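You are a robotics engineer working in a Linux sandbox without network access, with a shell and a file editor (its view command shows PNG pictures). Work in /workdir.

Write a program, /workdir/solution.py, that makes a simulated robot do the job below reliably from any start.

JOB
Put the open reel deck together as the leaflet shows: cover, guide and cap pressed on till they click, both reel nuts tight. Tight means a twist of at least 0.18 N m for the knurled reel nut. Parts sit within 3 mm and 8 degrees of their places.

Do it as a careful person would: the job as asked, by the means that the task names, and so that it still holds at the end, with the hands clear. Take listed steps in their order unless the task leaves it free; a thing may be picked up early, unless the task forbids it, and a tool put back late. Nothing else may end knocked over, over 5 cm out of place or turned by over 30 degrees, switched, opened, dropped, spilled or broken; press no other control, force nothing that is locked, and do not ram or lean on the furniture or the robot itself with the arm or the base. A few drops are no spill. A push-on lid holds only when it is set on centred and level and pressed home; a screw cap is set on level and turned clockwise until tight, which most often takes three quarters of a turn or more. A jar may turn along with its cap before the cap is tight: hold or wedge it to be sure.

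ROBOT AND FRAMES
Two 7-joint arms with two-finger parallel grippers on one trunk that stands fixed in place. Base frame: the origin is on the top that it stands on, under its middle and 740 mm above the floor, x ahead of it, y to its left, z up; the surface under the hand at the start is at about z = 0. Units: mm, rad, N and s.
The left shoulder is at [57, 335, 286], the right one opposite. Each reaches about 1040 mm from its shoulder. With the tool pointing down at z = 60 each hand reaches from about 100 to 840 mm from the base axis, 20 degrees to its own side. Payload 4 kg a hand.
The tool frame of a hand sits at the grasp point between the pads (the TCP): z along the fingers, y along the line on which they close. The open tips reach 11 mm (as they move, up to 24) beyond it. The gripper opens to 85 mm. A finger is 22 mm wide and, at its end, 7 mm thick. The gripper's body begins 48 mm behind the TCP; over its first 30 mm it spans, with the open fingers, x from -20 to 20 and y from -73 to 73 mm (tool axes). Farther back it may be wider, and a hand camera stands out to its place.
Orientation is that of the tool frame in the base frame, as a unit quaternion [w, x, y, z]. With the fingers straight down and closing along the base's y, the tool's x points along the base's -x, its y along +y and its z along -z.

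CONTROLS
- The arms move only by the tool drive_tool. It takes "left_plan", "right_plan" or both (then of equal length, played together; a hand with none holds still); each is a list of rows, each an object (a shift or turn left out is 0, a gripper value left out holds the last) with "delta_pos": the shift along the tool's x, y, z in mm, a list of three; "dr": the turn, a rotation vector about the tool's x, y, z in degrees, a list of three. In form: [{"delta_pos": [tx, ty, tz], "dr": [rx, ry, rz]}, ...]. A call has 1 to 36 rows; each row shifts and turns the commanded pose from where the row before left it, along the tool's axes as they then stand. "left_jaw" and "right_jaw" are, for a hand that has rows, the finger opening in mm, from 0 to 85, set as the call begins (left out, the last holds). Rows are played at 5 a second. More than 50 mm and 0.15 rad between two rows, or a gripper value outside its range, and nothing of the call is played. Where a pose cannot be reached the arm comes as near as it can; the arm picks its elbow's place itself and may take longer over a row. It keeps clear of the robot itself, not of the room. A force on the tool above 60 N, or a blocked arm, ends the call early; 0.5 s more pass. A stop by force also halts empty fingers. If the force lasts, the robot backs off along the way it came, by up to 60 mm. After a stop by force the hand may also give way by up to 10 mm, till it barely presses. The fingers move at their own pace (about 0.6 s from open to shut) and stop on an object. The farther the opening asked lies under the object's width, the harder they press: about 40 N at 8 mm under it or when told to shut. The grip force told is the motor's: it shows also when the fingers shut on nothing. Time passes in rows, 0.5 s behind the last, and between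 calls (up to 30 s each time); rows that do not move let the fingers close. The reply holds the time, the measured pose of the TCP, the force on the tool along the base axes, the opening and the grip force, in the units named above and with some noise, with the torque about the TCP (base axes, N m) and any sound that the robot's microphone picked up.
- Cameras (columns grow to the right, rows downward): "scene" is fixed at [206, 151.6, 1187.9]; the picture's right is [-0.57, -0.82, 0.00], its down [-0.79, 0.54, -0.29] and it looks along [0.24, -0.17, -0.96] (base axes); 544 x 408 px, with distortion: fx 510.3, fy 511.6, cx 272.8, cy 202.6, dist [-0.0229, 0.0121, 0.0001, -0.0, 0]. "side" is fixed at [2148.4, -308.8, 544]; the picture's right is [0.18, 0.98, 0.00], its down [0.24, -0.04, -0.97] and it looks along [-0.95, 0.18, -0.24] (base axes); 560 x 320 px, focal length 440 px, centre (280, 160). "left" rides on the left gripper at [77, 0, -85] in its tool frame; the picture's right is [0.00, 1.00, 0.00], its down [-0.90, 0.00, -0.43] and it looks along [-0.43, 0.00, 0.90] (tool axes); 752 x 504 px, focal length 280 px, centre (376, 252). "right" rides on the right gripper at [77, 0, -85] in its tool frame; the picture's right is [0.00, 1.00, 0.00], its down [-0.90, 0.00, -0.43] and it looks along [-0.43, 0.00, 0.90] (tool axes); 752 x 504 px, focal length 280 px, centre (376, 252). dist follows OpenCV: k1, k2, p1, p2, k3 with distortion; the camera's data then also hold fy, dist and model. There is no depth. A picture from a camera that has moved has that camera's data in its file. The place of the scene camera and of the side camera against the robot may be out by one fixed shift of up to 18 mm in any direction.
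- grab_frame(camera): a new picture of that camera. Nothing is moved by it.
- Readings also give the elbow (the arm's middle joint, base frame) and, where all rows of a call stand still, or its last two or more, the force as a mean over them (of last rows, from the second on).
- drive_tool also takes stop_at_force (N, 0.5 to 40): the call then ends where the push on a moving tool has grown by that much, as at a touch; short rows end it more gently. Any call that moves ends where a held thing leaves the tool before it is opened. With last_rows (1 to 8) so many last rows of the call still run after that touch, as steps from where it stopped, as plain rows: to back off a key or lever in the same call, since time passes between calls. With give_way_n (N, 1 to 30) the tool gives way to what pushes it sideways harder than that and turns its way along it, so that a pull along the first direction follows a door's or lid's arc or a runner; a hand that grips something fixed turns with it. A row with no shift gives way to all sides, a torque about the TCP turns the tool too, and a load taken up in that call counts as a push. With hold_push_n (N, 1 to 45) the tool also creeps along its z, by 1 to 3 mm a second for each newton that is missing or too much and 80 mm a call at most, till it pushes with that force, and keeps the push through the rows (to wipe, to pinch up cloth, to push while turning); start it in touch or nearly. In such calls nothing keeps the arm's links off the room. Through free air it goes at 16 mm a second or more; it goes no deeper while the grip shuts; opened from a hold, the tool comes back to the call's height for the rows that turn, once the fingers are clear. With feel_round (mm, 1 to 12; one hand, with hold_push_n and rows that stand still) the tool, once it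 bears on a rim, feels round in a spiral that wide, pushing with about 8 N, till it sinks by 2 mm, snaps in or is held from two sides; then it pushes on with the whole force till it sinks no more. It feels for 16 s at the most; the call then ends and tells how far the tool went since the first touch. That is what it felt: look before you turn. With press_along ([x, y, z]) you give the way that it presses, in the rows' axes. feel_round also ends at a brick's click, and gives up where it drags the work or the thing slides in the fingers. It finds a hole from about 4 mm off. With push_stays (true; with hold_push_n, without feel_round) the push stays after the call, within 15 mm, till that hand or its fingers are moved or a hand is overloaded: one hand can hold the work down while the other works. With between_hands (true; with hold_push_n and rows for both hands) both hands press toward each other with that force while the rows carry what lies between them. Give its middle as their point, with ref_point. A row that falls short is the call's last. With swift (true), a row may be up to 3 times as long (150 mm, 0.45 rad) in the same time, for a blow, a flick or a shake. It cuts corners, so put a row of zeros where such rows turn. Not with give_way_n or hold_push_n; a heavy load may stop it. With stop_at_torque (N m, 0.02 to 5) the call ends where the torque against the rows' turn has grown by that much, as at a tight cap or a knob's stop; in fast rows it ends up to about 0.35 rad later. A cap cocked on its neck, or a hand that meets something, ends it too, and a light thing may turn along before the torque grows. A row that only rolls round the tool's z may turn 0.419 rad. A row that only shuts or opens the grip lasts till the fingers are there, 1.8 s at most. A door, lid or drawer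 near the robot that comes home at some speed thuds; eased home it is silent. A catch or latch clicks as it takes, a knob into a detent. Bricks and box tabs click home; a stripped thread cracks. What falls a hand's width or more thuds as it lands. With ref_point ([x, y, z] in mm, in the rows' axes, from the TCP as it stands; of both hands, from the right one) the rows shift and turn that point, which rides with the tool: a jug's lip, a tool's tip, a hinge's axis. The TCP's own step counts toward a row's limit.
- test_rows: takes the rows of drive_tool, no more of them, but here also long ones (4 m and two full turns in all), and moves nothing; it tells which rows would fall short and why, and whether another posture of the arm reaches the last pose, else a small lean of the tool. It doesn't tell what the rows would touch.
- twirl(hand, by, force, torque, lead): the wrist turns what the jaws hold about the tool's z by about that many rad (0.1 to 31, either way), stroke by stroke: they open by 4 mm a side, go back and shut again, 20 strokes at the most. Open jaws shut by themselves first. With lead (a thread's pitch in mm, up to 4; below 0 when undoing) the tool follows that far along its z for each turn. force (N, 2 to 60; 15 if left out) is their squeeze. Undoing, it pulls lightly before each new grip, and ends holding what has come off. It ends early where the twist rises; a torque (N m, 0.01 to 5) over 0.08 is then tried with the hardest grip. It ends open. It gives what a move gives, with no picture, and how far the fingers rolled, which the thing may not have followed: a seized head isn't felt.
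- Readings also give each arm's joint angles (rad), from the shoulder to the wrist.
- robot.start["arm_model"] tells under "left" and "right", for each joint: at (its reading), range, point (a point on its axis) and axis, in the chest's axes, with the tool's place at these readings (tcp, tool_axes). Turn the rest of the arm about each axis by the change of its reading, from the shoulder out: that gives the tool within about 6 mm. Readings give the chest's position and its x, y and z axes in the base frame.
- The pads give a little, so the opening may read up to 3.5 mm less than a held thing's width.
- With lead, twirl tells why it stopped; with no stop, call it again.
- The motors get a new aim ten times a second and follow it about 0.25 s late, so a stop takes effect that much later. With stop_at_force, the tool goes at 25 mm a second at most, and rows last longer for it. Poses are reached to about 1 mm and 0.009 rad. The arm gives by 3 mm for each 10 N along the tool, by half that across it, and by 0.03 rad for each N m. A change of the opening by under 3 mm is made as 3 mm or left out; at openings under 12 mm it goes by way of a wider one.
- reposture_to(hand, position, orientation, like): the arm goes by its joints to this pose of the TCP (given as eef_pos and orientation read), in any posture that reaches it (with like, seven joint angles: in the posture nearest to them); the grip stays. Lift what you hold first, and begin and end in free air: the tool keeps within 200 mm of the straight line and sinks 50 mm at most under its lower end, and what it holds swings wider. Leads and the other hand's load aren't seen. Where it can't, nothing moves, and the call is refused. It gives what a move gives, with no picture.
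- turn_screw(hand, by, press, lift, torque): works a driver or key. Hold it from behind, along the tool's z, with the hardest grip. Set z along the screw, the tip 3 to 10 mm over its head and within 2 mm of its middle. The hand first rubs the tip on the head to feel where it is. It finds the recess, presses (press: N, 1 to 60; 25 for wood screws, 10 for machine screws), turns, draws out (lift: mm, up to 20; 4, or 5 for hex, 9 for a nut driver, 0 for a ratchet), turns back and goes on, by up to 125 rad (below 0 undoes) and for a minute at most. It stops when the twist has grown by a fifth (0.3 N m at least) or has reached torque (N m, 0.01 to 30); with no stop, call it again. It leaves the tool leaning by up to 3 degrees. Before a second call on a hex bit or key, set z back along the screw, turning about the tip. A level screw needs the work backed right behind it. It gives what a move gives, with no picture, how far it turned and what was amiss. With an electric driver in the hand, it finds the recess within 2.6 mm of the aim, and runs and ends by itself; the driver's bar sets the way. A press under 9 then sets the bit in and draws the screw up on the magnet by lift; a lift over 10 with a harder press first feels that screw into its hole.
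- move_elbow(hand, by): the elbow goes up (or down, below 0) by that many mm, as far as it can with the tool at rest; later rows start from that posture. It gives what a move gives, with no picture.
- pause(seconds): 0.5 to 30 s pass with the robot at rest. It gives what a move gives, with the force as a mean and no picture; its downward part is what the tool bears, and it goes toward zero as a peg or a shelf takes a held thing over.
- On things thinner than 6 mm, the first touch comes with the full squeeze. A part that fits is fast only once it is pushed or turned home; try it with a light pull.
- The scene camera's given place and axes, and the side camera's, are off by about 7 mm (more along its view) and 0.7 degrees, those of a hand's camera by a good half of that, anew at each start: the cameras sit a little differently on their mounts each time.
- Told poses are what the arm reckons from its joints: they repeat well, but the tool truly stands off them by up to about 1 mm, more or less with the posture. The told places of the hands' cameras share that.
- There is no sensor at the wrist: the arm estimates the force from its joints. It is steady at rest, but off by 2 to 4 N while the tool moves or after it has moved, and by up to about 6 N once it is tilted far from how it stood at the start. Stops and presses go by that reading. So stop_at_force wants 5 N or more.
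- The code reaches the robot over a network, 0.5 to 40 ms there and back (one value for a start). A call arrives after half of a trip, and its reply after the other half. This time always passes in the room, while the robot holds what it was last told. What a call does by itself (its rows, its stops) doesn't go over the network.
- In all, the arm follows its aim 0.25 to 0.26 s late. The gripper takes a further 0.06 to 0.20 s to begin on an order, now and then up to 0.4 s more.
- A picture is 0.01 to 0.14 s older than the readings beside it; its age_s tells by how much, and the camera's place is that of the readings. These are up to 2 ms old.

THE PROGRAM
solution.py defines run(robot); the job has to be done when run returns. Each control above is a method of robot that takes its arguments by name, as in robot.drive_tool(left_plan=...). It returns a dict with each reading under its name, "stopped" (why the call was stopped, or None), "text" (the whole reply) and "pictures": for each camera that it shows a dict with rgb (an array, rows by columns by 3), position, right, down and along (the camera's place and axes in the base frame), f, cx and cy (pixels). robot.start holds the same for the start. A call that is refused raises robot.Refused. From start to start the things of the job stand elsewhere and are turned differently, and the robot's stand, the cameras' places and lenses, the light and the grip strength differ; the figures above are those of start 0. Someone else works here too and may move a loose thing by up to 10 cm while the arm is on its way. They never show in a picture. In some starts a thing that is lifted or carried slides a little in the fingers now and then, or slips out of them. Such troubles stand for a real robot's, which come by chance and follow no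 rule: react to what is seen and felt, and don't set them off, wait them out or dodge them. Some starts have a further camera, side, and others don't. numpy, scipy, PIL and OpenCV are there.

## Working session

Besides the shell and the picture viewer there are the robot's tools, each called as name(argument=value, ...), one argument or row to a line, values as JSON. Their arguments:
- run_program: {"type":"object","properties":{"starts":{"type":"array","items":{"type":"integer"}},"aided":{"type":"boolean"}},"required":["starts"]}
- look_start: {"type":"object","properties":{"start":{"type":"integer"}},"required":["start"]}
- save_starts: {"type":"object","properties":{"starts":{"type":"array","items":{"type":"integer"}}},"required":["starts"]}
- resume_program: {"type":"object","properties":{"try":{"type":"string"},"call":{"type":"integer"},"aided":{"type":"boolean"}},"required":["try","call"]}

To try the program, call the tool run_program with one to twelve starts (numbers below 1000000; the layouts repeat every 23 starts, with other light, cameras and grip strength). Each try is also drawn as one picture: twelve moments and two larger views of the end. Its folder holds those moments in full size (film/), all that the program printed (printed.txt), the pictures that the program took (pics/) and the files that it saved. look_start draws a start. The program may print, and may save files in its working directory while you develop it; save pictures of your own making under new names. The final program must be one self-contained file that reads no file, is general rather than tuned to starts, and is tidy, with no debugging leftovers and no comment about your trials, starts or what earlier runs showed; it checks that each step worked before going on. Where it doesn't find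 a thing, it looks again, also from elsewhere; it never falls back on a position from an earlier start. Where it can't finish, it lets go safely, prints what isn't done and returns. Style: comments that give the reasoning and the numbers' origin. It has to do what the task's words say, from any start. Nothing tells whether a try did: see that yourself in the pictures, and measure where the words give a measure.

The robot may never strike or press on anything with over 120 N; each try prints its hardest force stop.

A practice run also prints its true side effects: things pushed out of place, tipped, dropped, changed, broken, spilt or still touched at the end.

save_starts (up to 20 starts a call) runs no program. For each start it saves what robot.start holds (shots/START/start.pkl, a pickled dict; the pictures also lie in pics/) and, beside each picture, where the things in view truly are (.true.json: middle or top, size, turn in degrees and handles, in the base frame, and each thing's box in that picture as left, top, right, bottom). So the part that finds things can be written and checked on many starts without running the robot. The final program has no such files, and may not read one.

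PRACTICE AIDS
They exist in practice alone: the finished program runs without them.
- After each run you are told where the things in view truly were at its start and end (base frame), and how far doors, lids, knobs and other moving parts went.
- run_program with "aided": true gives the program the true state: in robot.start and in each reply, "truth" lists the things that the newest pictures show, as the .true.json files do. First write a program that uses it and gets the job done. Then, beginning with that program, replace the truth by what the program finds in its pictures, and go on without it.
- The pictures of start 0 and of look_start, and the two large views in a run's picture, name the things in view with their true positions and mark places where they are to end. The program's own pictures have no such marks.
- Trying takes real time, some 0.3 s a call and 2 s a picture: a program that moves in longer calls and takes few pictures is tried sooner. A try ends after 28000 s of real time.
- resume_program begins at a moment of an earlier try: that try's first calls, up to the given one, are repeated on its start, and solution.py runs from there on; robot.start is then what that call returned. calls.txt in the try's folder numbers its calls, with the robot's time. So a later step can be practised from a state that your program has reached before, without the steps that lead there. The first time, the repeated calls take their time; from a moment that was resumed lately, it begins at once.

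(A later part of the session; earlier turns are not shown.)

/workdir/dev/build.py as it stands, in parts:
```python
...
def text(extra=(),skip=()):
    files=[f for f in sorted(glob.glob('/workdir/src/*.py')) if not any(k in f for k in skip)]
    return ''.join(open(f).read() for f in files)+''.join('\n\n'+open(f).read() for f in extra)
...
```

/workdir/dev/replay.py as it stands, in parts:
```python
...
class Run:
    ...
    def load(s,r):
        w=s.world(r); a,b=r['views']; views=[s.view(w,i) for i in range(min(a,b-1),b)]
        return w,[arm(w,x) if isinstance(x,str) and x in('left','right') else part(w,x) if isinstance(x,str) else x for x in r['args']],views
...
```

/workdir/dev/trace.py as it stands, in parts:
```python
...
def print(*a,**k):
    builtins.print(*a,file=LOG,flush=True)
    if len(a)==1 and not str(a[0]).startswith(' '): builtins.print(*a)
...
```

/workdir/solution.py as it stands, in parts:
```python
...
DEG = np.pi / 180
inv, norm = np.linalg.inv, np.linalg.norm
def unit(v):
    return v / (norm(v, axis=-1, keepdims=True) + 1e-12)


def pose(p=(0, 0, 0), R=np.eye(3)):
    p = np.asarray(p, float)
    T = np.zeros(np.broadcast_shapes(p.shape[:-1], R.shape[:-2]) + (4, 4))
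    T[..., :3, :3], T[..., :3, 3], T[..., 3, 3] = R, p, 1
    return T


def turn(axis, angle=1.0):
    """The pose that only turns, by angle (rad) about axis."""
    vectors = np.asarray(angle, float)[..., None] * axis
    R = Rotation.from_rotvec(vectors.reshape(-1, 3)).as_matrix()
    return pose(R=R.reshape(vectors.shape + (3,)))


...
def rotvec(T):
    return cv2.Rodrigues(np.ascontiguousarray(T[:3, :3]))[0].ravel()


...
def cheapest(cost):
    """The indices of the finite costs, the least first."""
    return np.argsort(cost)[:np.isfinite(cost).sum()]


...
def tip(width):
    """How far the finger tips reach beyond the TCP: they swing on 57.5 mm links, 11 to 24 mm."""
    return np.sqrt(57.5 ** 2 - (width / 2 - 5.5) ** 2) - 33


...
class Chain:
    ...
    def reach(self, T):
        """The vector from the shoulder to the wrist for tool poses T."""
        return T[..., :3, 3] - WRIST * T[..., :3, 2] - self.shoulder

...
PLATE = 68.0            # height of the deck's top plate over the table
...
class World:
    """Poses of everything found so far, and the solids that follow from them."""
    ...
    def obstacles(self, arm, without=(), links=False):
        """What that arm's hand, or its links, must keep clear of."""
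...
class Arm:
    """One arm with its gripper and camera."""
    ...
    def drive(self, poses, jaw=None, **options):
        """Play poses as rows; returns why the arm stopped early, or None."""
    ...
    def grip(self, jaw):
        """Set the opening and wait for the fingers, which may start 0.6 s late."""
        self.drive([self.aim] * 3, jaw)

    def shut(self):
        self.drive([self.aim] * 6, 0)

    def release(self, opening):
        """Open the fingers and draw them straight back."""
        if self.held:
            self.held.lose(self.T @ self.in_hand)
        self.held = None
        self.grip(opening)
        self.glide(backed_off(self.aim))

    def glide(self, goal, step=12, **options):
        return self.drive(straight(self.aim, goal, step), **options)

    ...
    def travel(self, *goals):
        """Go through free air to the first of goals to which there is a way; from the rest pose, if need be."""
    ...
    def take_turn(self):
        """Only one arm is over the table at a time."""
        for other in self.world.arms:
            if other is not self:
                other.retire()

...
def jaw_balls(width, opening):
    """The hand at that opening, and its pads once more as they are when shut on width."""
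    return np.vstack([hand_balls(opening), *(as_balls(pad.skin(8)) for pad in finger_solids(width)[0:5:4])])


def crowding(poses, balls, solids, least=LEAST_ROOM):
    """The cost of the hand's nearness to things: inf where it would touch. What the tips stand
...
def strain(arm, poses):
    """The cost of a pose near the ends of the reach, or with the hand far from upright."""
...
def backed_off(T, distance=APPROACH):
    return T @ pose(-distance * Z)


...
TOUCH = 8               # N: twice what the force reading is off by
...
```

run_program(
  starts=[2013,2014,2015,2016,2017,2018,2019,2020,2021,2022,2023,2024],
  aided=false,
)

```text
start 2013: the program ran to its end; ended at 1264 s after 390 calls; force stops 0; side effects: none; picture: runs/035_start2013/film.png
truly, at the start (base frame, mm): open reel deck middle [504.0, 15.0, 53.0], turned 44.0 degrees; reel platter middle [166.0, -282.0, 15.0], turned 158.0 degrees; silver tape reel middle [198.0, -172.0, 50.0], turned 24.0 degrees; reel platter middle [898.0, 274.0, 7.0], turned 154.0 degrees; empty red reel middle [654.0, 279.0, 50.0], turned 65.0 degrees; rubber pinch roller middle [737.0, 294.0, 16.0], turned 145.0 degrees; knurled reel nut middle [439.0, -219.0, 9.0], turned -177.0 degrees; knurled reel nut middle [809.0, 348.0, 9.0], turned 168.0 degrees; roller cap middle [109.0, -151.0, 16.0], turned 50.0 degrees; brass tape guide middle [319.0, -373.0, 18.0], turned 178.0 degrees; head cover middle [633.0, 193.0, 21.0], turned 110.0 degrees; reel board middle [250.0, -226.0, 27.0], turned 44.0 degrees; blue synth lead middle [624.0, 533.0, 2.0]; green synth lead middle [656.0, 566.0, 2.0]; white synth lead middle [689.0, 598.0, 2.0]
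truly, at the end (base frame, mm): open reel deck middle [504.0, 15.0, 53.0], turned 44.0 degrees; reel platter middle [413.0, -6.0, 77.0], turned 61.0 degrees; silver tape reel middle [413.0, -6.0, 90.0], turned -77.0 degrees; reel platter middle [528.0, 105.0, 77.0], turned 154.0 degrees; empty red reel middle [529.0, 105.0, 90.0], turned -76.0 degrees; rubber pinch roller middle [607.0, 21.0, 77.0], turned -169.0 degrees; knurled reel nut middle [413.0, -6.0, 104.0], turned -52.0 degrees; knurled reel nut middle [529.0, 105.0, 104.0], turned -136.0 degrees; roller cap middle [606.0, 21.0, 91.0], turned 34.0 degrees; brass tape guide middle [482.0, -86.0, 79.0], turned -91.0 degrees; head cover middle [542.0, -25.0, 80.0], turned 44.0 degrees; blue synth lead middle [624.0, 533.0, 2.0]; reel deck leaflet middle [234.0, 245.0, 133.0], turned 48.0 degrees; green synth lead middle [656.0, 566.0, 2.0]
The deck is put together.

start 2014: the program ran to its end; ended at 1733 s after 531 calls; force stops 0; side effects: none; picture: runs/035_start2014/film.png
truly, at the start (base frame, mm): open reel deck middle [450.0, -49.0, 53.0], turned 39.0 degrees; reel platter middle [119.0, -249.0, 16.0], turned 129.0 degrees; silver tape reel middle [156.0, -196.0, 50.0], turned 24.0 degrees; reel platter middle [760.0, 351.0, 7.0], turned 17.0 degrees; empty red reel middle [619.0, 244.0, 50.0], turned 65.0 degrees; rubber pinch roller middle [703.0, 256.0, 16.0], turned 118.0 degrees; knurled reel nut middle [153.0, -128.0, 18.0], turned -143.0 degrees; knurled reel nut middle [847.0, 211.0, 9.0], turned 16.0 degrees; roller cap middle [355.0, -320.0, 16.0], turned 56.0 degrees; brass tape guide middle [348.0, -274.0, 18.0], turned 123.0 degrees; head cover middle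 [620.0, 121.0, 21.0], turned -32.0 degrees; reel deck leaflet middle [234.0, 225.0, 133.0], turned 44.0 degrees; roller board middle [672.0, 191.0, 27.0], turned 45.0 degrees; reel board middle [207.0, -250.0, 27.0], turned 44.0 degrees
truly, at the end (base frame, mm): open reel deck middle [450.0, -49.0, 53.0], turned 39.0 degrees; reel platter middle [358.0, -63.0, 77.0], turned 134.0 degrees; silver tape reel middle [358.0, -64.0, 90.0], turned -81.0 degrees; reel platter middle [482.0, 38.0, 77.0], turned 13.0 degrees; empty red reel middle [482.0, 39.0, 90.0], turned 39.0 degrees; rubber pinch roller middle [552.0, -51.0, 77.0], turned -79.0 degrees; knurled reel nut middle [482.0, 38.0, 104.0], turned -119.0 degrees; knurled reel nut middle [358.0, -63.0, 104.0], turned 59.0 degrees; roller cap middle [552.0, -51.0, 91.0], turned -163.0 degrees; brass tape guide middle [421.0, -148.0, 79.0], turned -110.0 degrees; head cover middle [485.0, -92.0, 80.0], turned 40.0 degrees; blue synth lead middle [588.0, 497.0, 2.0]; green synth lead middle [621.0, 530.0, 2.0]; white synth lead middle [653.0, 563.0, 2.0]; blue synth plug middle [662.0, 407.0, 7.0], turned 45.0 degrees; reel deck leaflet middle [234.0, 225.0, 133.0], turned 44.0 degrees
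the roller cap is not where it was; trying again
The deck is put together.

start 2015: the program ran to its end; ended at 1452 s after 479 calls; force stops 0; side effects: none; picture: runs/035_start2015/film.png
truly, at the start (base frame, mm): open reel deck middle [477.0, 18.0, 53.0], turned 45.0 degrees; reel platter middle [270.0, -397.0, 12.0], turned 119.0 degrees; silver tape reel middle [204.0, -174.0, 50.0], turned 25.0 degrees; reel platter middle [728.0, 20.0, 7.0], turned -90.0 degrees; empty red reel middle [654.0, 279.0, 50.0], turned 65.0 degrees; rubber pinch roller middle [607.0, 215.0, 16.0], turned 86.0 degrees; knurled reel nut middle [281.0, -104.0, 14.0], turned -51.0 degrees; knurled reel nut middle [832.0, 295.0, 9.0], turned 60.0 degrees; roller cap middle [154.0, -296.0, 7.0], turned 159.0 degrees; brass tape guide middle [240.0, -254.0, 18.0], turned 26.0 degrees; head cover middle [704.0, 154.0, 21.0], turned -97.0 degrees; reel deck leaflet middle [254.0, 239.0, 133.0], turned 52.0 degrees; roller board middle [707.0, 226.0, 27.0], turned 45.0 degrees; reel board middle [257.0, -227.0, 27.0], turned 45.0 degrees; blue synth plug middle [697.0, 442.0, 7.0], turned 45.0 degrees; blue synth plug middle [715.0, 460.0, 7.0], turned 45.0 degrees
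truly, at the end (base frame, mm): open reel deck middle [477.0, 18.0, 53.0], turned 45.0 degrees; reel platter middle [386.0, -5.0, 77.0], turned -169.0 degrees; silver tape reel middle [387.0, -5.0, 90.0], turned 166.0 degrees; reel platter middle [500.0, 108.0, 77.0], turned -124.0 degrees; empty red reel middle [500.0, 108.0, 90.0], turned 165.0 degrees; rubber pinch roller middle [579.0, 26.0, 77.0], turned 132.0 degrees; knurled reel nut middle [387.0, -5.0, 104.0], turned 98.0 degrees; knurled reel nut middle [500.0, 108.0, 104.0], turned 104.0 degrees; roller cap middle [579.0, 26.0, 91.0], turned -24.0 degrees; brass tape guide middle [458.0, -84.0, 79.0], turned 104.0 degrees; head cover middle [516.0, -21.0, 80.0], turned 45.0 degrees; blue synth lead middle [624.0, 533.0, 2.0]; reel deck leaflet middle [254.0, 239.0, 133.0], turned 52.0 degrees; green synth lead middle [656.0, 566.0, 2.0]
the fingers did not shut properly on the pinch roller; trying again
the pinch roller is not where it was; trying again
The deck is put together.

start 2016: the program ran to its end; ended at 1360 s after 412 calls; force stops 0; side effects: none; picture: runs/035_start2016/film.png
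truly, at the start (base frame, mm): open reel deck middle [477.0, -18.0, 53.0], turned 135.0 degrees; reel platter middle [736.0, -60.0, 16.0], turned -152.0 degrees; silver tape reel middle [656.0, -265.0, 50.0], turned 117.0 degrees; reel platter middle [351.0, 154.0, 15.0], turned 62.0 degrees; empty red reel middle [216.0, 159.0, 50.0], turned 155.0 degrees; rubber pinch roller middle [310.0, 391.0, 13.0], turned -99.0 degrees; knurled reel nut middle [751.0, -158.0, 18.0], turned 148.0 degrees; knurled reel nut middle [163.0, 325.0, 9.0], turned 10.0 degrees; roller cap middle [864.0, -146.0, 16.0], turned 56.0 degrees; brass tape guide middle [790.0, -370.0, 9.0], turned -31.0 degrees; head cover middle [127.0, 157.0, 21.0], turned 36.0 degrees; reel deck leaflet middle [242.0, -256.0, 133.0], turned 130.0 degrees; roller board middle [269.0, 212.0, 27.0], turned 135.0 degrees
truly, at the end (base frame, mm): open reel deck middle [477.0, -18.0, 53.0], turned 135.0 degrees; reel platter middle [500.0, -109.0, 77.0], turned -77.0 degrees; silver tape reel middle [500.0, -108.0, 90.0], turned 135.0 degrees; reel platter middle [386.0, 5.0, 77.0], turned -117.0 degrees; empty red reel middle [387.0, 5.0, 90.0], turned -105.0 degrees; rubber pinch roller middle [468.0, 84.0, 77.0], turned -105.0 degrees; knurled reel nut middle [500.0, -108.0, 104.0], turned -123.0 degrees; knurled reel nut middle [387.0, 5.0, 104.0], turned 97.0 degrees; roller cap middle [469.0, 84.0, 91.0], turned 99.0 degrees; brass tape guide middle [578.0, -37.0, 79.0], turned -27.0 degrees; head cover middle [516.0, 21.0, 80.0], turned 136.0 degrees; left monitor speaker middle [226.0, -806.0, 180.0], turned -135.0 degrees; reel deck leaflet middle [242.0, -256.0, 133.0], turned 130.0 degrees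; red synth lead middle [624.0, -534.0, 2.0]; yellow synth lead middle [656.0, -566.0, 2.0]
the take-up nut left the fingers; trying again
The deck is put together.

start 2017: the program ran to its end; ended at 1383 s after 421 calls; force stops 0; side effects: none; picture: runs/035_start2017/film.png
truly, at the start (base frame, mm): open reel deck middle [500.0, 16.0, 53.0], turned 48.0 degrees; reel platter middle [119.0, -175.0, 16.0], turned 67.0 degrees; silver tape reel middle [198.0, -150.0, 50.0], turned 25.0 degrees; reel platter middle [635.0, 352.0, 16.0], turned 154.0 degrees; empty red reel middle [654.0, 279.0, 50.0], turned 65.0 degrees; rubber pinch roller middle [903.0, 283.0, 7.0], turned 169.0 degrees; knurled reel nut middle [257.0, -319.0, 18.0], turned -19.0 degrees; knurled reel nut middle [724.0, 116.0, 18.0], turned 95.0 degrees; roller cap middle [283.0, -102.0, 16.0], turned 89.0 degrees; brass tape guide middle [389.0, -172.0, 9.0], turned -67.0 degrees; head cover middle [834.0, 139.0, 21.0], turned -74.0 degrees; reel deck leaflet middle [234.0, 226.0, 133.0], turned 56.0 degrees; reel board middle [251.0, -203.0, 27.0], turned 45.0 degrees
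truly, at the end (base frame, mm): open reel deck middle [500.0, 16.0, 53.0], turned 48.0 degrees; reel platter middle [411.0, -12.0, 77.0], turned 117.0 degrees; silver tape reel middle [411.0, -12.0, 90.0], turned 47.0 degrees; reel platter middle [517.0, 107.0, 77.0], turned -126.0 degrees; empty red reel middle [518.0, 107.0, 90.0], turned 168.0 degrees; rubber pinch roller middle [601.0, 30.0, 77.0], turned 178.0 degrees; knurled reel nut middle [411.0, -11.0, 104.0], turned -123.0 degrees; knurled reel nut middle [518.0, 107.0, 104.0], turned -171.0 degrees; roller cap middle [601.0, 30.0, 91.0], turned -101.0 degrees; brass tape guide middle [486.0, -86.0, 79.0], turned 88.0 degrees; head cover middle [541.0, -21.0, 80.0], turned -132.0 degrees; blue synth lead middle [624.0, 533.0, 2.0]; reel deck leaflet middle [234.0, 226.0, 133.0], turned 56.0 degrees; green synth lead middle [656.0, 566.0, 2.0]
The deck is put together.

start 2018: the program ran to its end; ended at 1328 s after 417 calls; force stops 0; side effects: none; picture: runs/035_start2018/film.png
truly, at the start (base frame, mm): open reel deck middle [508.0, 12.0, 53.0], turned 41.0 degrees; reel platter middle [312.0, -120.0, 16.0], turned -99.0 degrees; silver tape reel middle [231.0, -129.0, 50.0], turned 18.0 degrees; reel platter middle [824.0, 365.0, 7.0], turned 34.0 degrees; empty red reel middle [654.0, 279.0, 50.0], turned 65.0 degrees; rubber pinch roller middle [725.0, 336.0, 16.0], turned 30.0 degrees; knurled reel nut middle [364.0, -240.0, 18.0], turned 62.0 degrees; knurled reel nut middle [688.0, 131.0, 18.0], turned 166.0 degrees; roller cap middle [160.0, -92.0, 16.0], turned -74.0 degrees; brass tape guide middle [442.0, -250.0, 18.0], turned 58.0 degrees; head cover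 middle [900.0, 190.0, 17.0], turned -141.0 degrees; reel deck leaflet middle [267.0, 238.0, 133.0], turned 40.0 degrees; reel board middle [277.0, -188.0, 27.0], turned 38.0 degrees; roller board middle [707.0, 226.0, 27.0], turned 45.0 degrees
truly, at the end (base frame, mm): open reel deck middle [508.0, 12.0, 53.0], turned 41.0 degrees; reel platter middle [417.0, -4.0, 77.0], turned 107.0 degrees; silver tape reel middle [417.0, -4.0, 90.0], turned 161.0 degrees; reel platter middle [536.0, 101.0, 77.0], turned -8.0 degrees; empty red reel middle [537.0, 101.0, 90.0], turned 161.0 degrees; rubber pinch roller middle [611.0, 14.0, 77.0], turned 165.0 degrees; knurled reel nut middle [416.0, -4.0, 104.0], turned 42.0 degrees; knurled reel nut middle [536.0, 101.0, 104.0], turned -116.0 degrees; roller cap middle [610.0, 14.0, 91.0], turned 1.0 degrees; brass tape guide middle [483.0, -87.0, 79.0], turned -119.0 degrees; head cover middle [544.0, -29.0, 80.0], turned 41.0 degrees; blue synth lead middle [624.0, 533.0, 2.0]; reel deck leaflet middle [267.0, 238.0, 133.0], turned 40.0 degrees; green synth lead middle [656.0, 566.0, 2.0]
the tape guide left the fingers; trying again
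the tape guide left the fingers; trying again
The deck is put together.

start 2019: the program ran to its end; ended at 1472 s after 450 calls; force stops 0; side effects: none; picture: runs/035_start2019/film.png
truly, at the start (base frame, mm): open reel deck middle [496.0, 20.0, 53.0], turned 48.0 degrees; reel platter middle [144.0, -188.0, 16.0], turned 58.0 degrees; silver tape reel middle [225.0, -169.0, 50.0], turned 25.0 degrees; reel platter middle [808.0, 260.0, 16.0], turned -144.0 degrees; empty red reel middle [674.0, 274.0, 50.0], turned 63.0 degrees; rubber pinch roller middle [809.0, 169.0, 16.0], turned -140.0 degrees; knurled reel nut middle [169.0, -369.0, 9.0], turned -116.0 degrees; knurled reel nut middle [593.0, 234.0, 18.0], turned 69.0 degrees; roller cap middle [244.0, -306.0, 16.0], turned -106.0 degrees; brass tape guide middle [380.0, -164.0, 12.0], turned -51.0 degrees; head cover middle [759.0, 328.0, 20.0], turned 81.0 degrees; reel board middle [278.0, -222.0, 27.0], turned 45.0 degrees; blue synth lead middle [624.0, 533.0, 2.0]; green synth lead middle [656.0, 566.0, 2.0]
truly, at the end (base frame, mm): open reel deck middle [496.0, 20.0, 53.0], turned 48.0 degrees; reel platter middle [407.0, -7.0, 77.0], turned -4.0 degrees; silver tape reel middle [407.0, -7.0, 90.0], turned 47.0 degrees; reel platter middle [515.0, 111.0, 77.0], turned -125.0 degrees; empty red reel middle [515.0, 111.0, 90.0], turned 48.0 degrees; rubber pinch roller middle [598.0, 33.0, 77.0], turned -104.0 degrees; knurled reel nut middle [407.0, -7.0, 104.0], turned -129.0 degrees; knurled reel nut middle [515.0, 111.0, 104.0], turned -48.0 degrees; roller cap middle [598.0, 33.0, 91.0], turned 25.0 degrees; brass tape guide middle [482.0, -82.0, 79.0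], turned 6.0 degrees; head cover middle [537.0, -17.0, 80.0], turned 48.0 degrees; reel deck leaflet middle [269.0, 265.0, 133.0], turned 39.0 degrees; blue synth lead middle [624.0, 533.0, 2.0]; green synth lead middle [656.0, 566.0, 2.0]
the tape guide left the fingers; trying again
the roller cap left the fingers; trying again
The deck is put together.

start 2020: the program ran to its end; ended at 1314 s after 409 calls; force stops 0; side effects: none; picture: runs/035_start2020/film.png
truly, at the start (base frame, mm): open reel deck middle [511.0, 12.0, 53.0], turned 47.0 degrees; reel platter middle [152.0, -124.0, 16.0], turned 99.0 degrees; silver tape reel middle [229.0, -129.0, 50.0], turned 24.0 degrees; reel platter middle [760.0, 262.0, 16.0], turned 170.0 degrees; empty red reel middle [654.0, 279.0, 50.0], turned 65.0 degrees; rubber pinch roller middle [825.0, 323.0, 7.0], turned -73.0 degrees; knurled reel nut middle [286.0, -307.0, 18.0], turned -71.0 degrees; knurled reel nut middle [689.0, 141.0, 18.0], turned 146.0 degrees; roller cap middle [333.0, -107.0, 16.0], turned 5.0 degrees; brass tape guide middle [325.0, -341.0, 18.0], turned 0.0 degrees; head cover middle [907.0, 241.0, 12.0], turned 116.0 degrees; reel board middle [280.0, -183.0, 27.0], turned 44.0 degrees; blue synth lead middle [624.0, 533.0, 2.0]; green synth lead middle [656.0, 566.0, 2.0]
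truly, at the end (base frame, mm): open reel deck middle [511.0, 12.0, 53.0], turned 47.0 degrees; reel platter middle [421.0, -14.0, 77.0], turned -124.0 degrees; silver tape reel middle [421.0, -15.0, 90.0], turned 48.0 degrees; reel platter middle [529.0, 103.0, 77.0], turned -163.0 degrees; empty red reel middle [530.0, 103.0, 90.0], turned 167.0 degrees; rubber pinch roller middle [612.0, 25.0, 77.0], turned -41.0 degrees; knurled reel nut middle [421.0, -14.0, 104.0], turned 22.0 degrees; knurled reel nut middle [530.0, 103.0, 104.0], turned -151.0 degrees; roller cap middle [612.0, 24.0, 91.0], turned -35.0 degrees; brass tape guide middle [496.0, -90.0, 79.0], turned 37.0 degrees; head cover middle [551.0, -25.0, 80.0], turned -133.0 degrees; blue synth lead middle [624.0, 533.0, 2.0]; reel deck leaflet middle [251.0, 241.0, 133.0], turned 39.0 degrees; green synth lead middle [656.0, 566.0, 2.0]
the supply nut left the fingers; trying again
The deck is put together.

start 2021: the program ran to its end; ended at 1382 s after 443 calls; force stops 0; side effects: none; picture: runs/035_start2021/film.png
truly, at the start (base frame, mm): open reel deck middle [476.0, -10.0, 53.0], turned 139.0 degrees; reel platter middle [580.0, -227.0, 16.0], turned 17.0 degrees; silver tape reel middle [666.0, -269.0, 50.0], turned 119.0 degrees; reel platter middle [133.0, 125.0, 14.0], turned -50.0 degrees; empty red reel middle [223.0, 158.0, 50.0], turned 155.0 degrees; rubber pinch roller middle [359.0, 225.0, 16.0], turned -26.0 degrees; knurled reel nut middle [741.0, -139.0, 18.0], turned 72.0 degrees; knurled reel nut middle [225.0, 334.0, 9.0], turned 158.0 degrees; roller cap middle [800.0, -103.0, 16.0], turned -79.0 degrees; brass tape guide middle [619.0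, -150.0, 12.0], turned 58.0 degrees; head cover middle [398.0, 315.0, 20.0], turned 20.0 degrees; reel deck leaflet middle [231.0, -259.0, 133.0], turned 134.0 degrees; roller board middle [276.0, 211.0, 27.0], turned 135.0 degrees; reel board middle [715.0, -213.0, 27.0], turned 139.0 degrees
truly, at the end (base frame, mm): open reel deck middle [476.0, -10.0, 53.0], turned 139.0 degrees; reel platter middle [504.0, -98.0, 77.0], turned 91.0 degrees; silver tape reel middle [505.0, -99.0, 90.0], turned 138.0 degrees; reel platter middle [384.0, 7.0, 77.0], turned -108.0 degrees; empty red reel middle [384.0, 7.0, 90.0], turned -101.0 degrees; rubber pinch roller middle [461.0, 91.0, 77.0], turned -14.0 degrees; knurled reel nut middle [504.0, -98.0, 104.0], turned 68.0 degrees; knurled reel nut middle [384.0, 7.0, 104.0], turned 141.0 degrees; roller cap middle [461.0, 92.0, 91.0], turned -127.0 degrees; brass tape guide middle [578.0, -22.0, 79.0], turned 113.0 degrees; head cover middle [513.0, 32.0, 80.0], turned 138.0 degrees; left monitor speaker middle [226.0, -806.0, 180.0], turned -135.0 degrees; red synth lead middle [624.0, -534.0, 2.0]; reel deck leaflet middle [231.0, -259.0, 133.0], turned 134.0 degrees; yellow synth lead middle [656.0, -566.0, 2.0]
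the tape guide left the fingers; trying again
the take-up nut left the fingers; trying again
the take-up nut left the fingers; trying again
The deck is put together.

start 2022: the program ran to its end; ended at 1240 s after 382 calls; force stops 0; side effects: none; picture: runs/035_start2022/film.png
truly, at the start (base frame, mm): open reel deck middle [509.0, 19.0, 53.0], turned 46.0 degrees; reel platter middle [213.0, -315.0, 16.0], turned -111.0 degrees; silver tape reel middle [206.0, -170.0, 50.0], turned 25.0 degrees; reel platter middle [782.0, 359.0, 7.0], turned -9.0 degrees; empty red reel middle [654.0, 279.0, 50.0], turned 65.0 degrees; rubber pinch roller middle [774.0, 100.0, 16.0], turned 20.0 degrees; knurled reel nut middle [289.0, -63.0, 9.0], turned 128.0 degrees; knurled reel nut middle [858.0, 138.0, 9.0], turned -162.0 degrees; roller cap middle [300.0, -297.0, 16.0], turned -126.0 degrees; brass tape guide middle [404.0, -296.0, 18.0], turned -145.0 degrees; head cover middle [661.0, 351.0, 21.0], turned -172.0 degrees; reel deck leaflet middle [247.0, 235.0, 133.0], turned 50.0 degrees; reel board middle [259.0, -223.0, 27.0], turned 45.0 degrees
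truly, at the end (base frame, mm): open reel deck middle [509.0, 19.0, 53.0], turned 46.0 degrees; reel platter middle [419.0, -6.0, 77.0], turned -46.0 degrees; silver tape reel middle [419.0, -7.0, 90.0], turned 47.0 degrees; reel platter middle [530.0, 110.0, 77.0], turned -40.0 degrees; empty red reel middle [530.0, 110.0, 90.0], turned 166.0 degrees; rubber pinch roller middle [611.0, 31.0, 77.0], turned 27.0 degrees; knurled reel nut middle [419.0, -6.0, 104.0], turned 93.0 degrees; knurled reel nut middle [529.0, 110.0, 104.0], turned -135.0 degrees; roller cap middle [611.0, 30.0, 91.0], turned 131.0 degrees; brass tape guide middle [493.0, -83.0, 79.0], turned 6.0 degrees; head cover middle [549.0, -19.0, 80.0], turned -134.0 degrees; blue synth lead middle [624.0, 533.0, 2.0]; reel deck leaflet middle [247.0, 235.0, 133.0], turned 50.0 degrees; green synth lead middle [656.0, 566.0, 2.0]
The deck is put together.

start 2023: the program ran to its end; ended at 1371 s after 438 calls; force stops 0; side effects: none; picture: runs/035_start2023/film.png
truly, at the start (base frame, mm): open reel deck middle [489.0, 27.0, 53.0], turned 50.0 degrees; reel platter middle [258.0, -336.0, 14.0], turned 171.0 degrees; silver tape reel middle [212.0, -149.0, 50.0], turned 26.0 degrees; reel platter middle [778.0, 321.0, 12.0], turned 34.0 degrees; empty red reel middle [654.0, 279.0, 50.0], turned 65.0 degrees; rubber pinch roller middle [890.0, 172.0, 7.0], turned 92.0 degrees; knurled reel nut middle [221.0, -85.0, 18.0], turned -50.0 degrees; knurled reel nut middle [722.0, 128.0, 18.0], turned -78.0 degrees; roller cap middle [152.0, -301.0, 7.0], turned -66.0 degrees; brass tape guide middle [344.0, -122.0, 12.0], turned 137.0 degrees; head cover middle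 [781.0, 65.0, 19.0], turned -92.0 degrees; reel board middle [266.0, -201.0, 27.0], turned 46.0 degrees; blue synth lead middle [624.0, 533.0, 2.0]; green synth lead middle [656.0, 566.0, 2.0]
truly, at the end (base frame, mm): open reel deck middle [489.0, 27.0, 53.0], turned 50.0 degrees; reel platter middle [401.0, -3.0, 77.0], turned -157.0 degrees; silver tape reel middle [401.0, -3.0, 90.0], turned 50.0 degrees; reel platter middle [502.0, 119.0, 77.0], turned 141.0 degrees; empty red reel middle [503.0, 119.0, 90.0], turned 170.0 degrees; rubber pinch roller middle [589.0, 44.0, 77.0], turned 128.0 degrees; knurled reel nut middle [400.0, -4.0, 104.0], turned 166.0 degrees; knurled reel nut middle [503.0, 119.0, 104.0], turned -51.0 degrees; roller cap middle [589.0, 45.0, 91.0], turned -144.0 degrees; brass tape guide middle [479.0, -76.0, 79.0], turned 65.0 degrees; head cover middle [531.0, -8.0, 80.0], turned 50.0 degrees; blue synth lead middle [624.0, 533.0, 2.0]; green synth lead middle [656.0, 566.0, 2.0]; reel deck leaflet middle [216.0, 239.0, 133.0], turned 40.0 degrees
The deck is put together.

start 2024: the program ran to its end; ended at 1359 s after 416 calls; force stops 0; side effects: none; picture: runs/035_start2024/film.png
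truly, at the start (base frame, mm): open reel deck middle [507.0, 26.0, 53.0], turned 43.0 degrees; reel platter middle [171.0, -179.0, 16.0], turned -50.0 degrees; silver tape reel middle [237.0, -153.0, 50.0], turned 33.0 degrees; reel platter middle [794.0, 301.0, 15.0], turned 114.0 degrees; empty red reel middle [680.0, 268.0, 50.0], turned 68.0 degrees; rubber pinch roller middle [918.0, 243.0, 7.0], turned 91.0 degrees; knurled reel nut middle [441.0, -225.0, 18.0], turned -28.0 degrees; knurled reel nut middle [690.0, 153.0, 18.0], turned 20.0 degrees; roller cap middle [242.0, -339.0, 7.0], turned 40.0 degrees; brass tape guide middle [161.0, -346.0, 9.0], turned -63.0 degrees; head cover middle [775.0, 211.0, 21.0], turned -29.0 degrees; reel deck leaflet middle [241.0, 225.0, 133.0], turned 33.0 degrees; reel board middle [297.0, -198.0, 27.0], turned 53.0 degrees; roller board middle [735.0, 218.0, 27.0], turned 48.0 degrees; blue synth plug middle [697.0, 442.0, 7.0], turned 45.0 degrees; blue synth plug middle [715.0, 460.0, 7.0], turned 45.0 degrees
truly, at the end (base frame, mm): open reel deck middle [507.0, 26.0, 53.0], turned 43.0 degrees; reel platter middle [416.0, 6.0, 77.0], turned -123.0 degrees; silver tape reel middle [415.0, 7.0, 90.0], turned 162.0 degrees; reel platter middle [533.0, 115.0, 77.0], turned 59.0 degrees; empty red reel middle [533.0, 115.0, 90.0], turned -77.0 degrees; rubber pinch roller middle [608.0, 30.0, 77.0], turned 104.0 degrees; knurled reel nut middle [415.0, 6.0, 104.0], turned -31.0 degrees; knurled reel nut middle [533.0, 115.0, 104.0], turned 92.0 degrees; roller cap middle [609.0, 30.0, 91.0], turned -123.0 degrees; brass tape guide middle [484.0, -75.0, 79.0], turned 115.0 degrees; head cover middle [544.0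, -15.0, 80.0], turned 43.0 degrees; blue synth lead middle [624.0, 533.0, 2.0]; reel deck leaflet middle [241.0, 225.0, 133.0], turned 33.0 degrees; green synth lead middle [656.0, 566.0, 2.0]
the tape guide left the fingers; trying again
The deck is put together.
```

```bash
cd /workdir; cat > dev/endcheck.py <<'E'
import numpy as np
# start | deck x y yaw | supply platter | silver x y yaw | take-up platter | red x y yaw | roller | nut | nut | cap | guide | cover x y yaw   (true end poses as reported)
D='''2001 507 26 43 416 6 416 7 162 533 115 533 115 -77 609 30 415 6 533 115 609 30 484 -75 544 -15 43
2002 448 -15 51 360 -47 361 -48 51 461 77 462 77 170 548 5 361 -47 461 78 549 5 440 -117 491 -49 -129
2003 465 3 44 374 -17 375 -18 164 489 93 489 93 164 567 10 374 -18 489 93 567 9 444 -98 503 -37 -136
2004 487 19 47 397 -7 397 -6 167 507 110 507 110 166 588 31 397 -6 507 110 588 31 471 -82 527 -19 47
2005 489 -1 36 396 -9 396 -9 156 525 85 526 85 36 590 -9 396 -9 525 85 591 -8 454 -98 521 -45 -144
2006 489 -10 49 400 -39 401 -39 48 506 81 505 81 -72 590 5 400 -39 505 81 590 5 476 -113 530 -47 49
2007 482 22 40 390 9 390 7 160 513 110 513 110 159 584 21 390 8 513 110 584 21 454 -77 517 -20 -140
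2008 501 5 49 413 -24 413 -24 49 516 97 516 97 49 602 21 413 -24 517 97 602 21 490 -97 543 -31 50
2009 484 4 40 392 -11 392 -11 161 513 92 514 92 -80 586 4 392 -11 514 92 586 4 456 -95 519 -38 40
2010 472 13 51 385 -21 385 -20 52 484 105 484 105 -69 573 32 384 -20 484 105 572 32 464 -90 515 -22 -129
2011 477 18 45 387 -5 387 -5 164 500 107 500 108 165 579 26 387 -5 500 108 579 26 458 -84 516 -21 45
2012 474 -2 42 383 -20 383 -20 161 502 87 502 86 -79 577 1 383 -20 502 87 577 1 450 -102 511 -43 41
2013 504 15 44 413 -6 413 -6 -77 528 105 529 105 -76 607 21 413 -6 529 105 606 21 482 -86 542 -25 44
2014 450 -49 39 358 -63 358 -64 -81 482 38 482 39 39 552 -51 358 -63 482 38 552 -51 421 -148 485 -92 40
2015 477 18 45 386 -5 387 -5 166 500 108 500 108 165 579 26 387 -5 500 108 579 26 458 -84 516 -21 45
2016 477 -18 135 500 -109 500 -108 135 386 5 387 5 -105 468 84 500 -108 387 5 469 84 578 -37 516 21 136
2017 500 16 48 411 -12 411 -12 47 517 107 518 107 168 601 30 411 -11 518 107 601 30 486 -86 541 -21 -132
2018 508 12 41 417 -4 417 -4 161 536 101 537 101 161 611 14 416 -4 536 101 610 14 483 -87 544 -29 41
2019 496 20 48 407 -7 407 -7 47 515 111 515 111 48 598 33 407 -7 515 111 598 33 482 -82 537 -17 48
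2020 511 12 47 421 -14 421 -15 48 529 103 530 103 167 612 25 421 -14 530 103 612 24 496 -90 551 -25 -133
2021 476 -10 139 504 -98 505 -99 138 384 7 384 7 -101 461 91 504 -98 384 7 461 92 578 -22 513 32 138
2022 509 19 46 419 -6 419 -7 47 530 110 530 110 166 611 31 419 -6 529 110 611 30 493 -83 549 -19 -134
2023 489 27 50 401 -3 401 -3 50 502 119 503 119 170 589 44 400 -4 503 119 589 45 479 -76 531 -8 50
2024 507 26 43 416 6 415 7 162 533 115 533 115 -77 608 30 415 6 533 115 609 30 484 -75 544 -15 43'''
S,T,G,R,H=(-80,50),(80,50),(-85,-56),(78,-64),(0,-53)
seats=[(S,0),(S,120),(T,0),(T,120),(R,0),(S,0),(T,0),(R,0),(G,0),(H,180)]
worst=[]
for l in D.split('\n'):
    n,x,y,a,*v=map(int,l.split()); c,s=np.cos(np.radians(a)),np.sin(np.radians(a)); d=[];t=[]
    for at,sym in seats:
        px,py=v.pop(0)-x,v.pop(0)-y
        d.append(np.hypot(c*px+s*py-at[0],-s*px+c*py+1.5-at[1]))   # the deck's box is centred 1.5 mm behind the plate's middle
        if sym: t.append(abs((v.pop(0)-a+sym/2)%sym-sym/2))
    worst.append((max(d),max(t))); print(n,f'{max(d):.1f} mm {max(t):.0f} deg',end=' | ')
print('\nworst',np.max(worst,0))
E
python3 dev/endcheck.py; cmp solution.py runs/035_start2024/solution.py && echo same; python3 - <<'E'
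import cv2,glob,numpy as np
ims=[]
for d in sorted(glob.glob('/workdir/runs/035_start*')):
    im=cv2.imread(sorted(glob.glob(d+'/film/*.png'))[-1]); h,w=im.shape[:2]
    im=cv2.resize(im[int(h*.2):int(h*.85),int(w*.3):int(w*.9)],(340,276),interpolation=cv2.INTER_AREA); cv2.putText(im,d[-4:],(3,14),0,0.5,(0,255,255)); ims.append(im)
cv2.imwrite('/workdir/v/ends035.png',np.vstack([np.hstack(ims[i:i+4]) for i in (0,4,8)]))
E
```

```text
2001 1.3 mm 1 deg | 2002 1.7 mm 1 deg | 2003 1.3 mm 0 deg | 2004 1.1 mm 1 deg | 2005 1.0 mm 0 deg | 2006 1.6 mm 1 deg | 2007 1.4 mm 1 deg | 2008 1.4 mm 1 deg | 2009 1.2 mm 1 deg | 2010 2.6 mm 1 deg | 2011 2.0 mm 1 deg | 2012 1.9 mm 1 deg | 2013 1.8 mm 1 deg | 2014 2.4 mm 1 deg | 2015 1.3 mm 1 deg | 2016 1.1 mm 1 deg | 2017 1.2 mm 1 deg | 2018 1.4 mm 0 deg | 2019 1.8 mm 1 deg | 2020 1.6 mm 1 deg | 2021 1.7 mm 1 deg | 2022 2.2 mm 1 deg | 2023 1.4 mm 0 deg | 2024 1.5 mm 1 deg | 
worst [2.56904792 1.        ]
same
```

View /workdir/v/ends035.png

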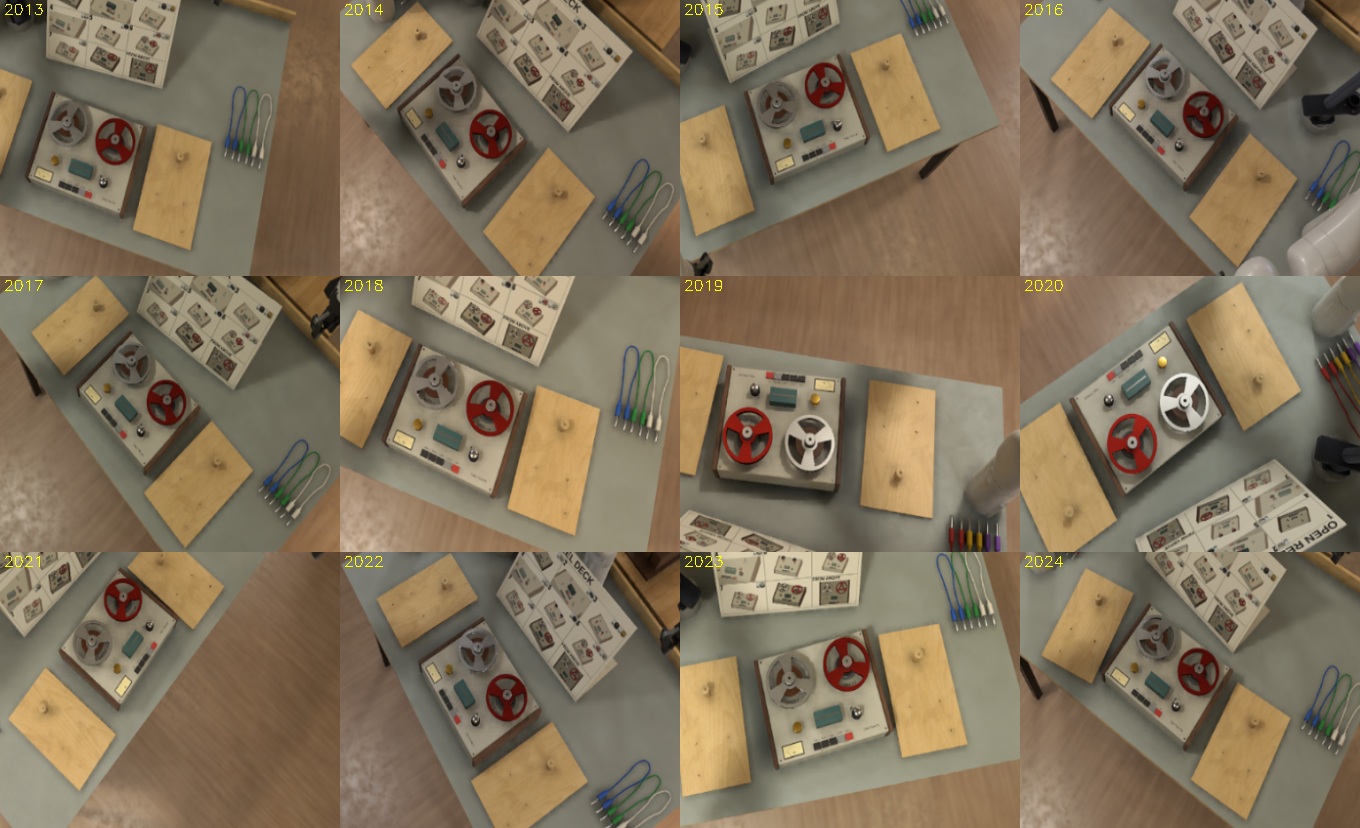

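View /workdir/runs/035_start2014/film.png

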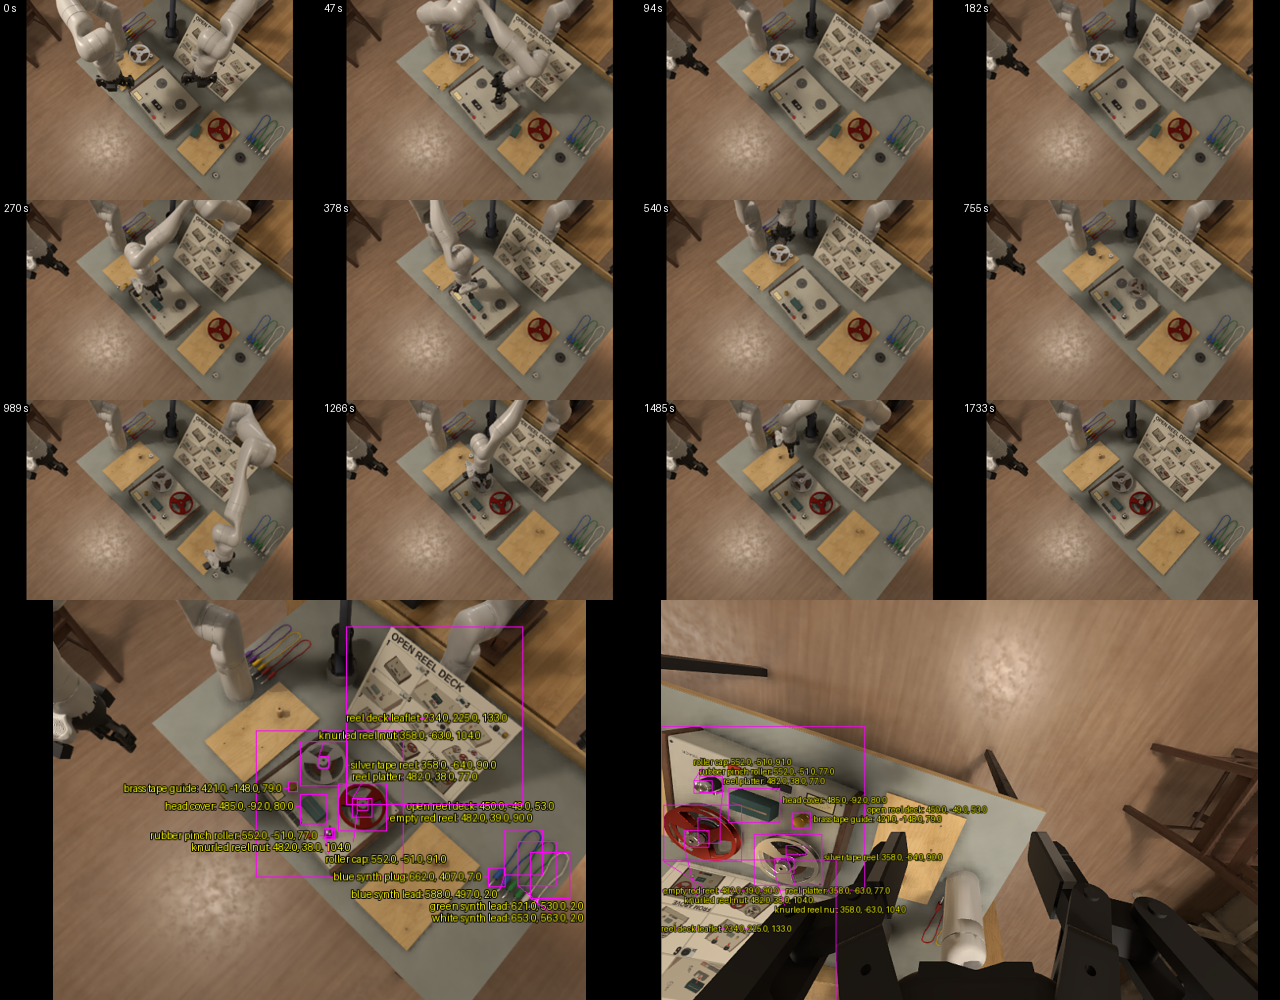

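```bash
cd /workdir; cat dev/b_twist.py; echo ------; cat dev/mkresume.py; tail -3 runs/035_start2021/calls.txt; grep -c twirl runs/035_start20*/calls.txt
```

```text
def body(robot):
    w=restore(robot); R,L=w.arms
    for name,arm,sign in (('supply nut',R,1),('take-up nut',L,-1)):
        p=part(w,name); p.T=arm.deck@p.seat.T; S['part']=p
        arm.take_turn(); inspect(arm,p,p.T)
        top=pose(p.T[:3,3]+(8.5-9+tip(25))*Z)
        poses=top@turn(Z,np.arange(0,360,30)*DEG)@turn(Y,np.pi)
        cost=strain(arm,poses)+crowding(poses,jaw_balls(25,37),w.obstacles(arm,[p]))-0.4*(poses[:,:3,0]*unit(arm.chain.reach(poses)*(1,1,0))).sum(1)
        arm.grip(37); arm.travel(*(backed_off(poses[i],25) for i in cheapest(cost)))
        arm.glide(backed_off(arm.aim,-25),3,stop_at_force=TOUCH); arm.shut(); T0=arm.T
        out=[]
        for k in range(26):
            arm.drive([arm.aim@turn(Z,sign*0.008)]*3)
            out.append(f"{rotvec(inv(T0)@arm.T)[2]:.3f}:{arm.reply[arm.hand+'_ft_torque'][2]:.2f}")
            if k==15: arm.drive([arm.aim@turn(Z,sign*0.02*i) for i in range(1,8)])
        print(f'{name} {sign} '+' '.join(out))
        arm.release(37)
------
"""mkresume.py run fn n body.py : a program that starts from a recorded world state"""
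import sys,pickle,base64,zlib; sys.path.insert(0,'/workdir/dev'); import build
name,fn,n,body=sys.argv[1:5]
D=pickle.load(open(f'/workdir/runs/{name}/trace.pkl','rb'))
rec=[r for r in D['rec'] if r['fn']==fn and r['views'][1]==int(n)][0]
blob=base64.b64encode(zlib.compress(pickle.dumps((rec['state'],{k:D['start'][k] for k in ('arm_model','chest position','chest axes')})))).decode()
out=build.text(['/workdir/dev/trace.py'])+f'''
import base64,zlib
STATE,START=pickle.loads(zlib.decompress(base64.b64decode({blob!r})))
def restore(robot):
    st=STATE; w=World(); w.deck,w.leaflet,w.boards=st['deck'],st['leaflet'],list(st['boards'])
    for p,(T,f,l,sh) in zip(w.parts,st['parts']): p.T,p.fitted,p.last_seen,p.shunned=T,f,l,sh
    for k in START: robot.start.setdefault(k,START[k])
    w.arms=[Arm(robot,h,w) for h in ('right','left')]
    for a,d in zip(w.arms,st['arms']): a.lens.mount,a.lens.gains,a.deck=d['mount'],d['gains'],d['deck']
    return w
def part(w,name): return [p for p in w.parts if p.name==name][0]
'''+open(body).read()+'''
_run=body
'''
compile(out,'s','exec'); open('/workdir/solution.py','w').write(out)
441 1374.6 s grab_frame
442 1380.2 s drive_tool
443 1381.5 s reposture_to
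runs/035_start2013/calls.txt:10
runs/035_start2014/calls.txt:10
runs/035_start2015/calls.txt:10
runs/035_start2016/calls.txt:9
runs/035_start2017/calls.txt:9
runs/035_start2018/calls.txt:10
runs/035_start2019/calls.txt:8
runs/035_start2020/calls.txt:10
runs/035_start2021/calls.txt:10
runs/035_start2022/calls.txt:10
runs/035_start2023/calls.txt:10
runs/035_start2024/calls.txt:10
```

```bash
cd /workdir; cp solution.py /tmp/final_solution.py; tail -1 runs/035_start2019/calls.txt; python3 - <<'E'
import sys,pickle,base64,zlib; sys.path.insert(0,'/workdir/dev'); import build
st=pickle.load(open('/workdir/shots/0/start.pkl','rb'))
blob=base64.b64encode(zlib.compress(pickle.dumps({k:st[k] for k in ('arm_model','chest position','chest axes')}))).decode()
out=build.text()+f'''
import base64,zlib,pickle
START=pickle.loads(zlib.decompress(base64.b64decode({blob!r})))
'''+'''
def run(robot):
    for k in START: robot.start.setdefault(k,START[k])
    w=World(); w.arms=R,L=[Arm(robot,h,w) for h in ('right','left')]
    w.deck=pose((496,20,PLATE))@turn(Z,48*DEG)@pose(-1.5*Y); w.leaflet=pose((269,265,0))@turn(Z,39*DEG)
    for p in w.parts: p.T=w.deck@p.seat.T
    for p,arm,sign,at in ((w.parts[8],R,1,(407,-7)),(w.parts[9],L,1,(515,111))):
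        p.T=pose((*at,104)); arm.take_turn()
        top=pose(p.T[:3,3]+(8.5-9+tip(25))*Z)
        poses=top@turn(Z,np.arange(0,360,30)*DEG)@turn(Y,np.pi)
        cost=strain(arm,poses)+crowding(poses,jaw_balls(25,37),w.obstacles(arm,[p]))-0.4*(poses[:,:3,0]*unit(arm.chain.reach(poses)*(1,1,0))).sum(1)
        arm.grip(37); arm.travel(*(backed_off(poses[i],25) for i in cheapest(cost)))
        arm.glide(backed_off(arm.aim,-25),3,stop_at_force=TOUCH); arm.shut(); T0=arm.T
        out=[]; z0=arm.reply[arm.hand+'_ft_torque'][2]
        for k in range(16):
            arm.drive([arm.aim@turn(Z,sign*0.008)]*3)
            out.append(f"{rotvec(inv(T0)@arm.T)[2]:.3f}:{arm.reply[arm.hand+'_ft_torque'][2]-z0:.2f}")
        print(f'{p.name} width {arm.width} rad:Nm '+' '.join(out))
        arm.release(37)
'''
compile(out,'s','exec'); open('/workdir/solution.py','w').write(out)
E
```

```text
450 1471.8 s drive_tool
```

resume_program(
  try="035_start2019",
  call=450,
)

```text
start 2019: the program ran to its end; ended at 1538 s after 45 calls; force stops 0; side effects: none; picture: runs/036_start2019/film.png
truly, at the start (base frame, mm): open reel deck middle [496.0, 20.0, 53.0], turned 48.0 degrees; reel platter middle [144.0, -188.0, 16.0], turned 58.0 degrees; silver tape reel middle [225.0, -169.0, 50.0], turned 25.0 degrees; reel platter middle [808.0, 260.0, 16.0], turned -144.0 degrees; empty red reel middle [674.0, 274.0, 50.0], turned 63.0 degrees; rubber pinch roller middle [809.0, 169.0, 16.0], turned -140.0 degrees; knurled reel nut middle [169.0, -369.0, 9.0], turned -116.0 degrees; knurled reel nut middle [593.0, 234.0, 18.0], turned 69.0 degrees; roller cap middle [244.0, -306.0, 16.0], turned -106.0 degrees; brass tape guide middle [380.0, -164.0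, 12.0], turned -51.0 degrees; head cover middle [759.0, 328.0, 20.0], turned 81.0 degrees; reel board middle [278.0, -222.0, 27.0], turned 45.0 degrees; blue synth lead middle [624.0, 533.0, 2.0]; green synth lead middle [656.0, 566.0, 2.0]
truly, at the end (base frame, mm): open reel deck middle [496.0, 20.0, 53.0], turned 48.0 degrees; reel platter middle [407.0, -7.0, 77.0], turned -4.0 degrees; silver tape reel middle [407.0, -7.0, 90.0], turned 47.0 degrees; reel platter middle [515.0, 111.0, 77.0], turned -126.0 degrees; empty red reel middle [515.0, 111.0, 90.0], turned 48.0 degrees; rubber pinch roller middle [598.0, 33.0, 77.0], turned -104.0 degrees; knurled reel nut middle [407.0, -7.0, 104.0], turned -131.0 degrees; knurled reel nut middle [515.0, 111.0, 104.0], turned -49.0 degrees; roller cap middle [598.0, 33.0, 91.0], turned 25.0 degrees; brass tape guide middle [482.0, -82.0, 79.0], turned 6.0 degrees; head cover middle [537.0, -17.0, 80.0], turned 48.0 degrees; roller board middle [724.0, 219.0, 27.0], turned 43.0 degrees; reel deck leaflet middle [269.0, 265.0, 133.0], turned 39.0 degrees; blue synth plug middle [697.0, 442.0, 7.0], turned 45.0 degrees; blue synth plug middle [715.0, 460.0, 7.0], turned 45.0 degrees; reel board middle [278.0, -222.0, 27.0], turned 45.0 degrees
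supply nut width 24.7 rad:Nm 0.002:0.39 0.010:0.39 0.015:0.24 0.025:0.22 0.035:0.20 0.039:0.31 0.051:0.41 0.062:0.31 0.066:0.11 0.076:0.24 0.078:-0.02 0.088:0.18 0.101:0.01 0.105:-0.08 0.117:0.16 0.119:0.10
take-up nut width 24.4 rad:Nm 0.006:0.02 0.015:0.11 0.021:0.08 0.025:0.11 0.035:0.15 0.042:0.21 0.056:0.11 0.058:0.16 0.065:0.27 0.075:0.28 0.085:0.24 0.088:0.19 0.098:0.31 0.108:0.21 0.111:0.25 0.119:0.19
```

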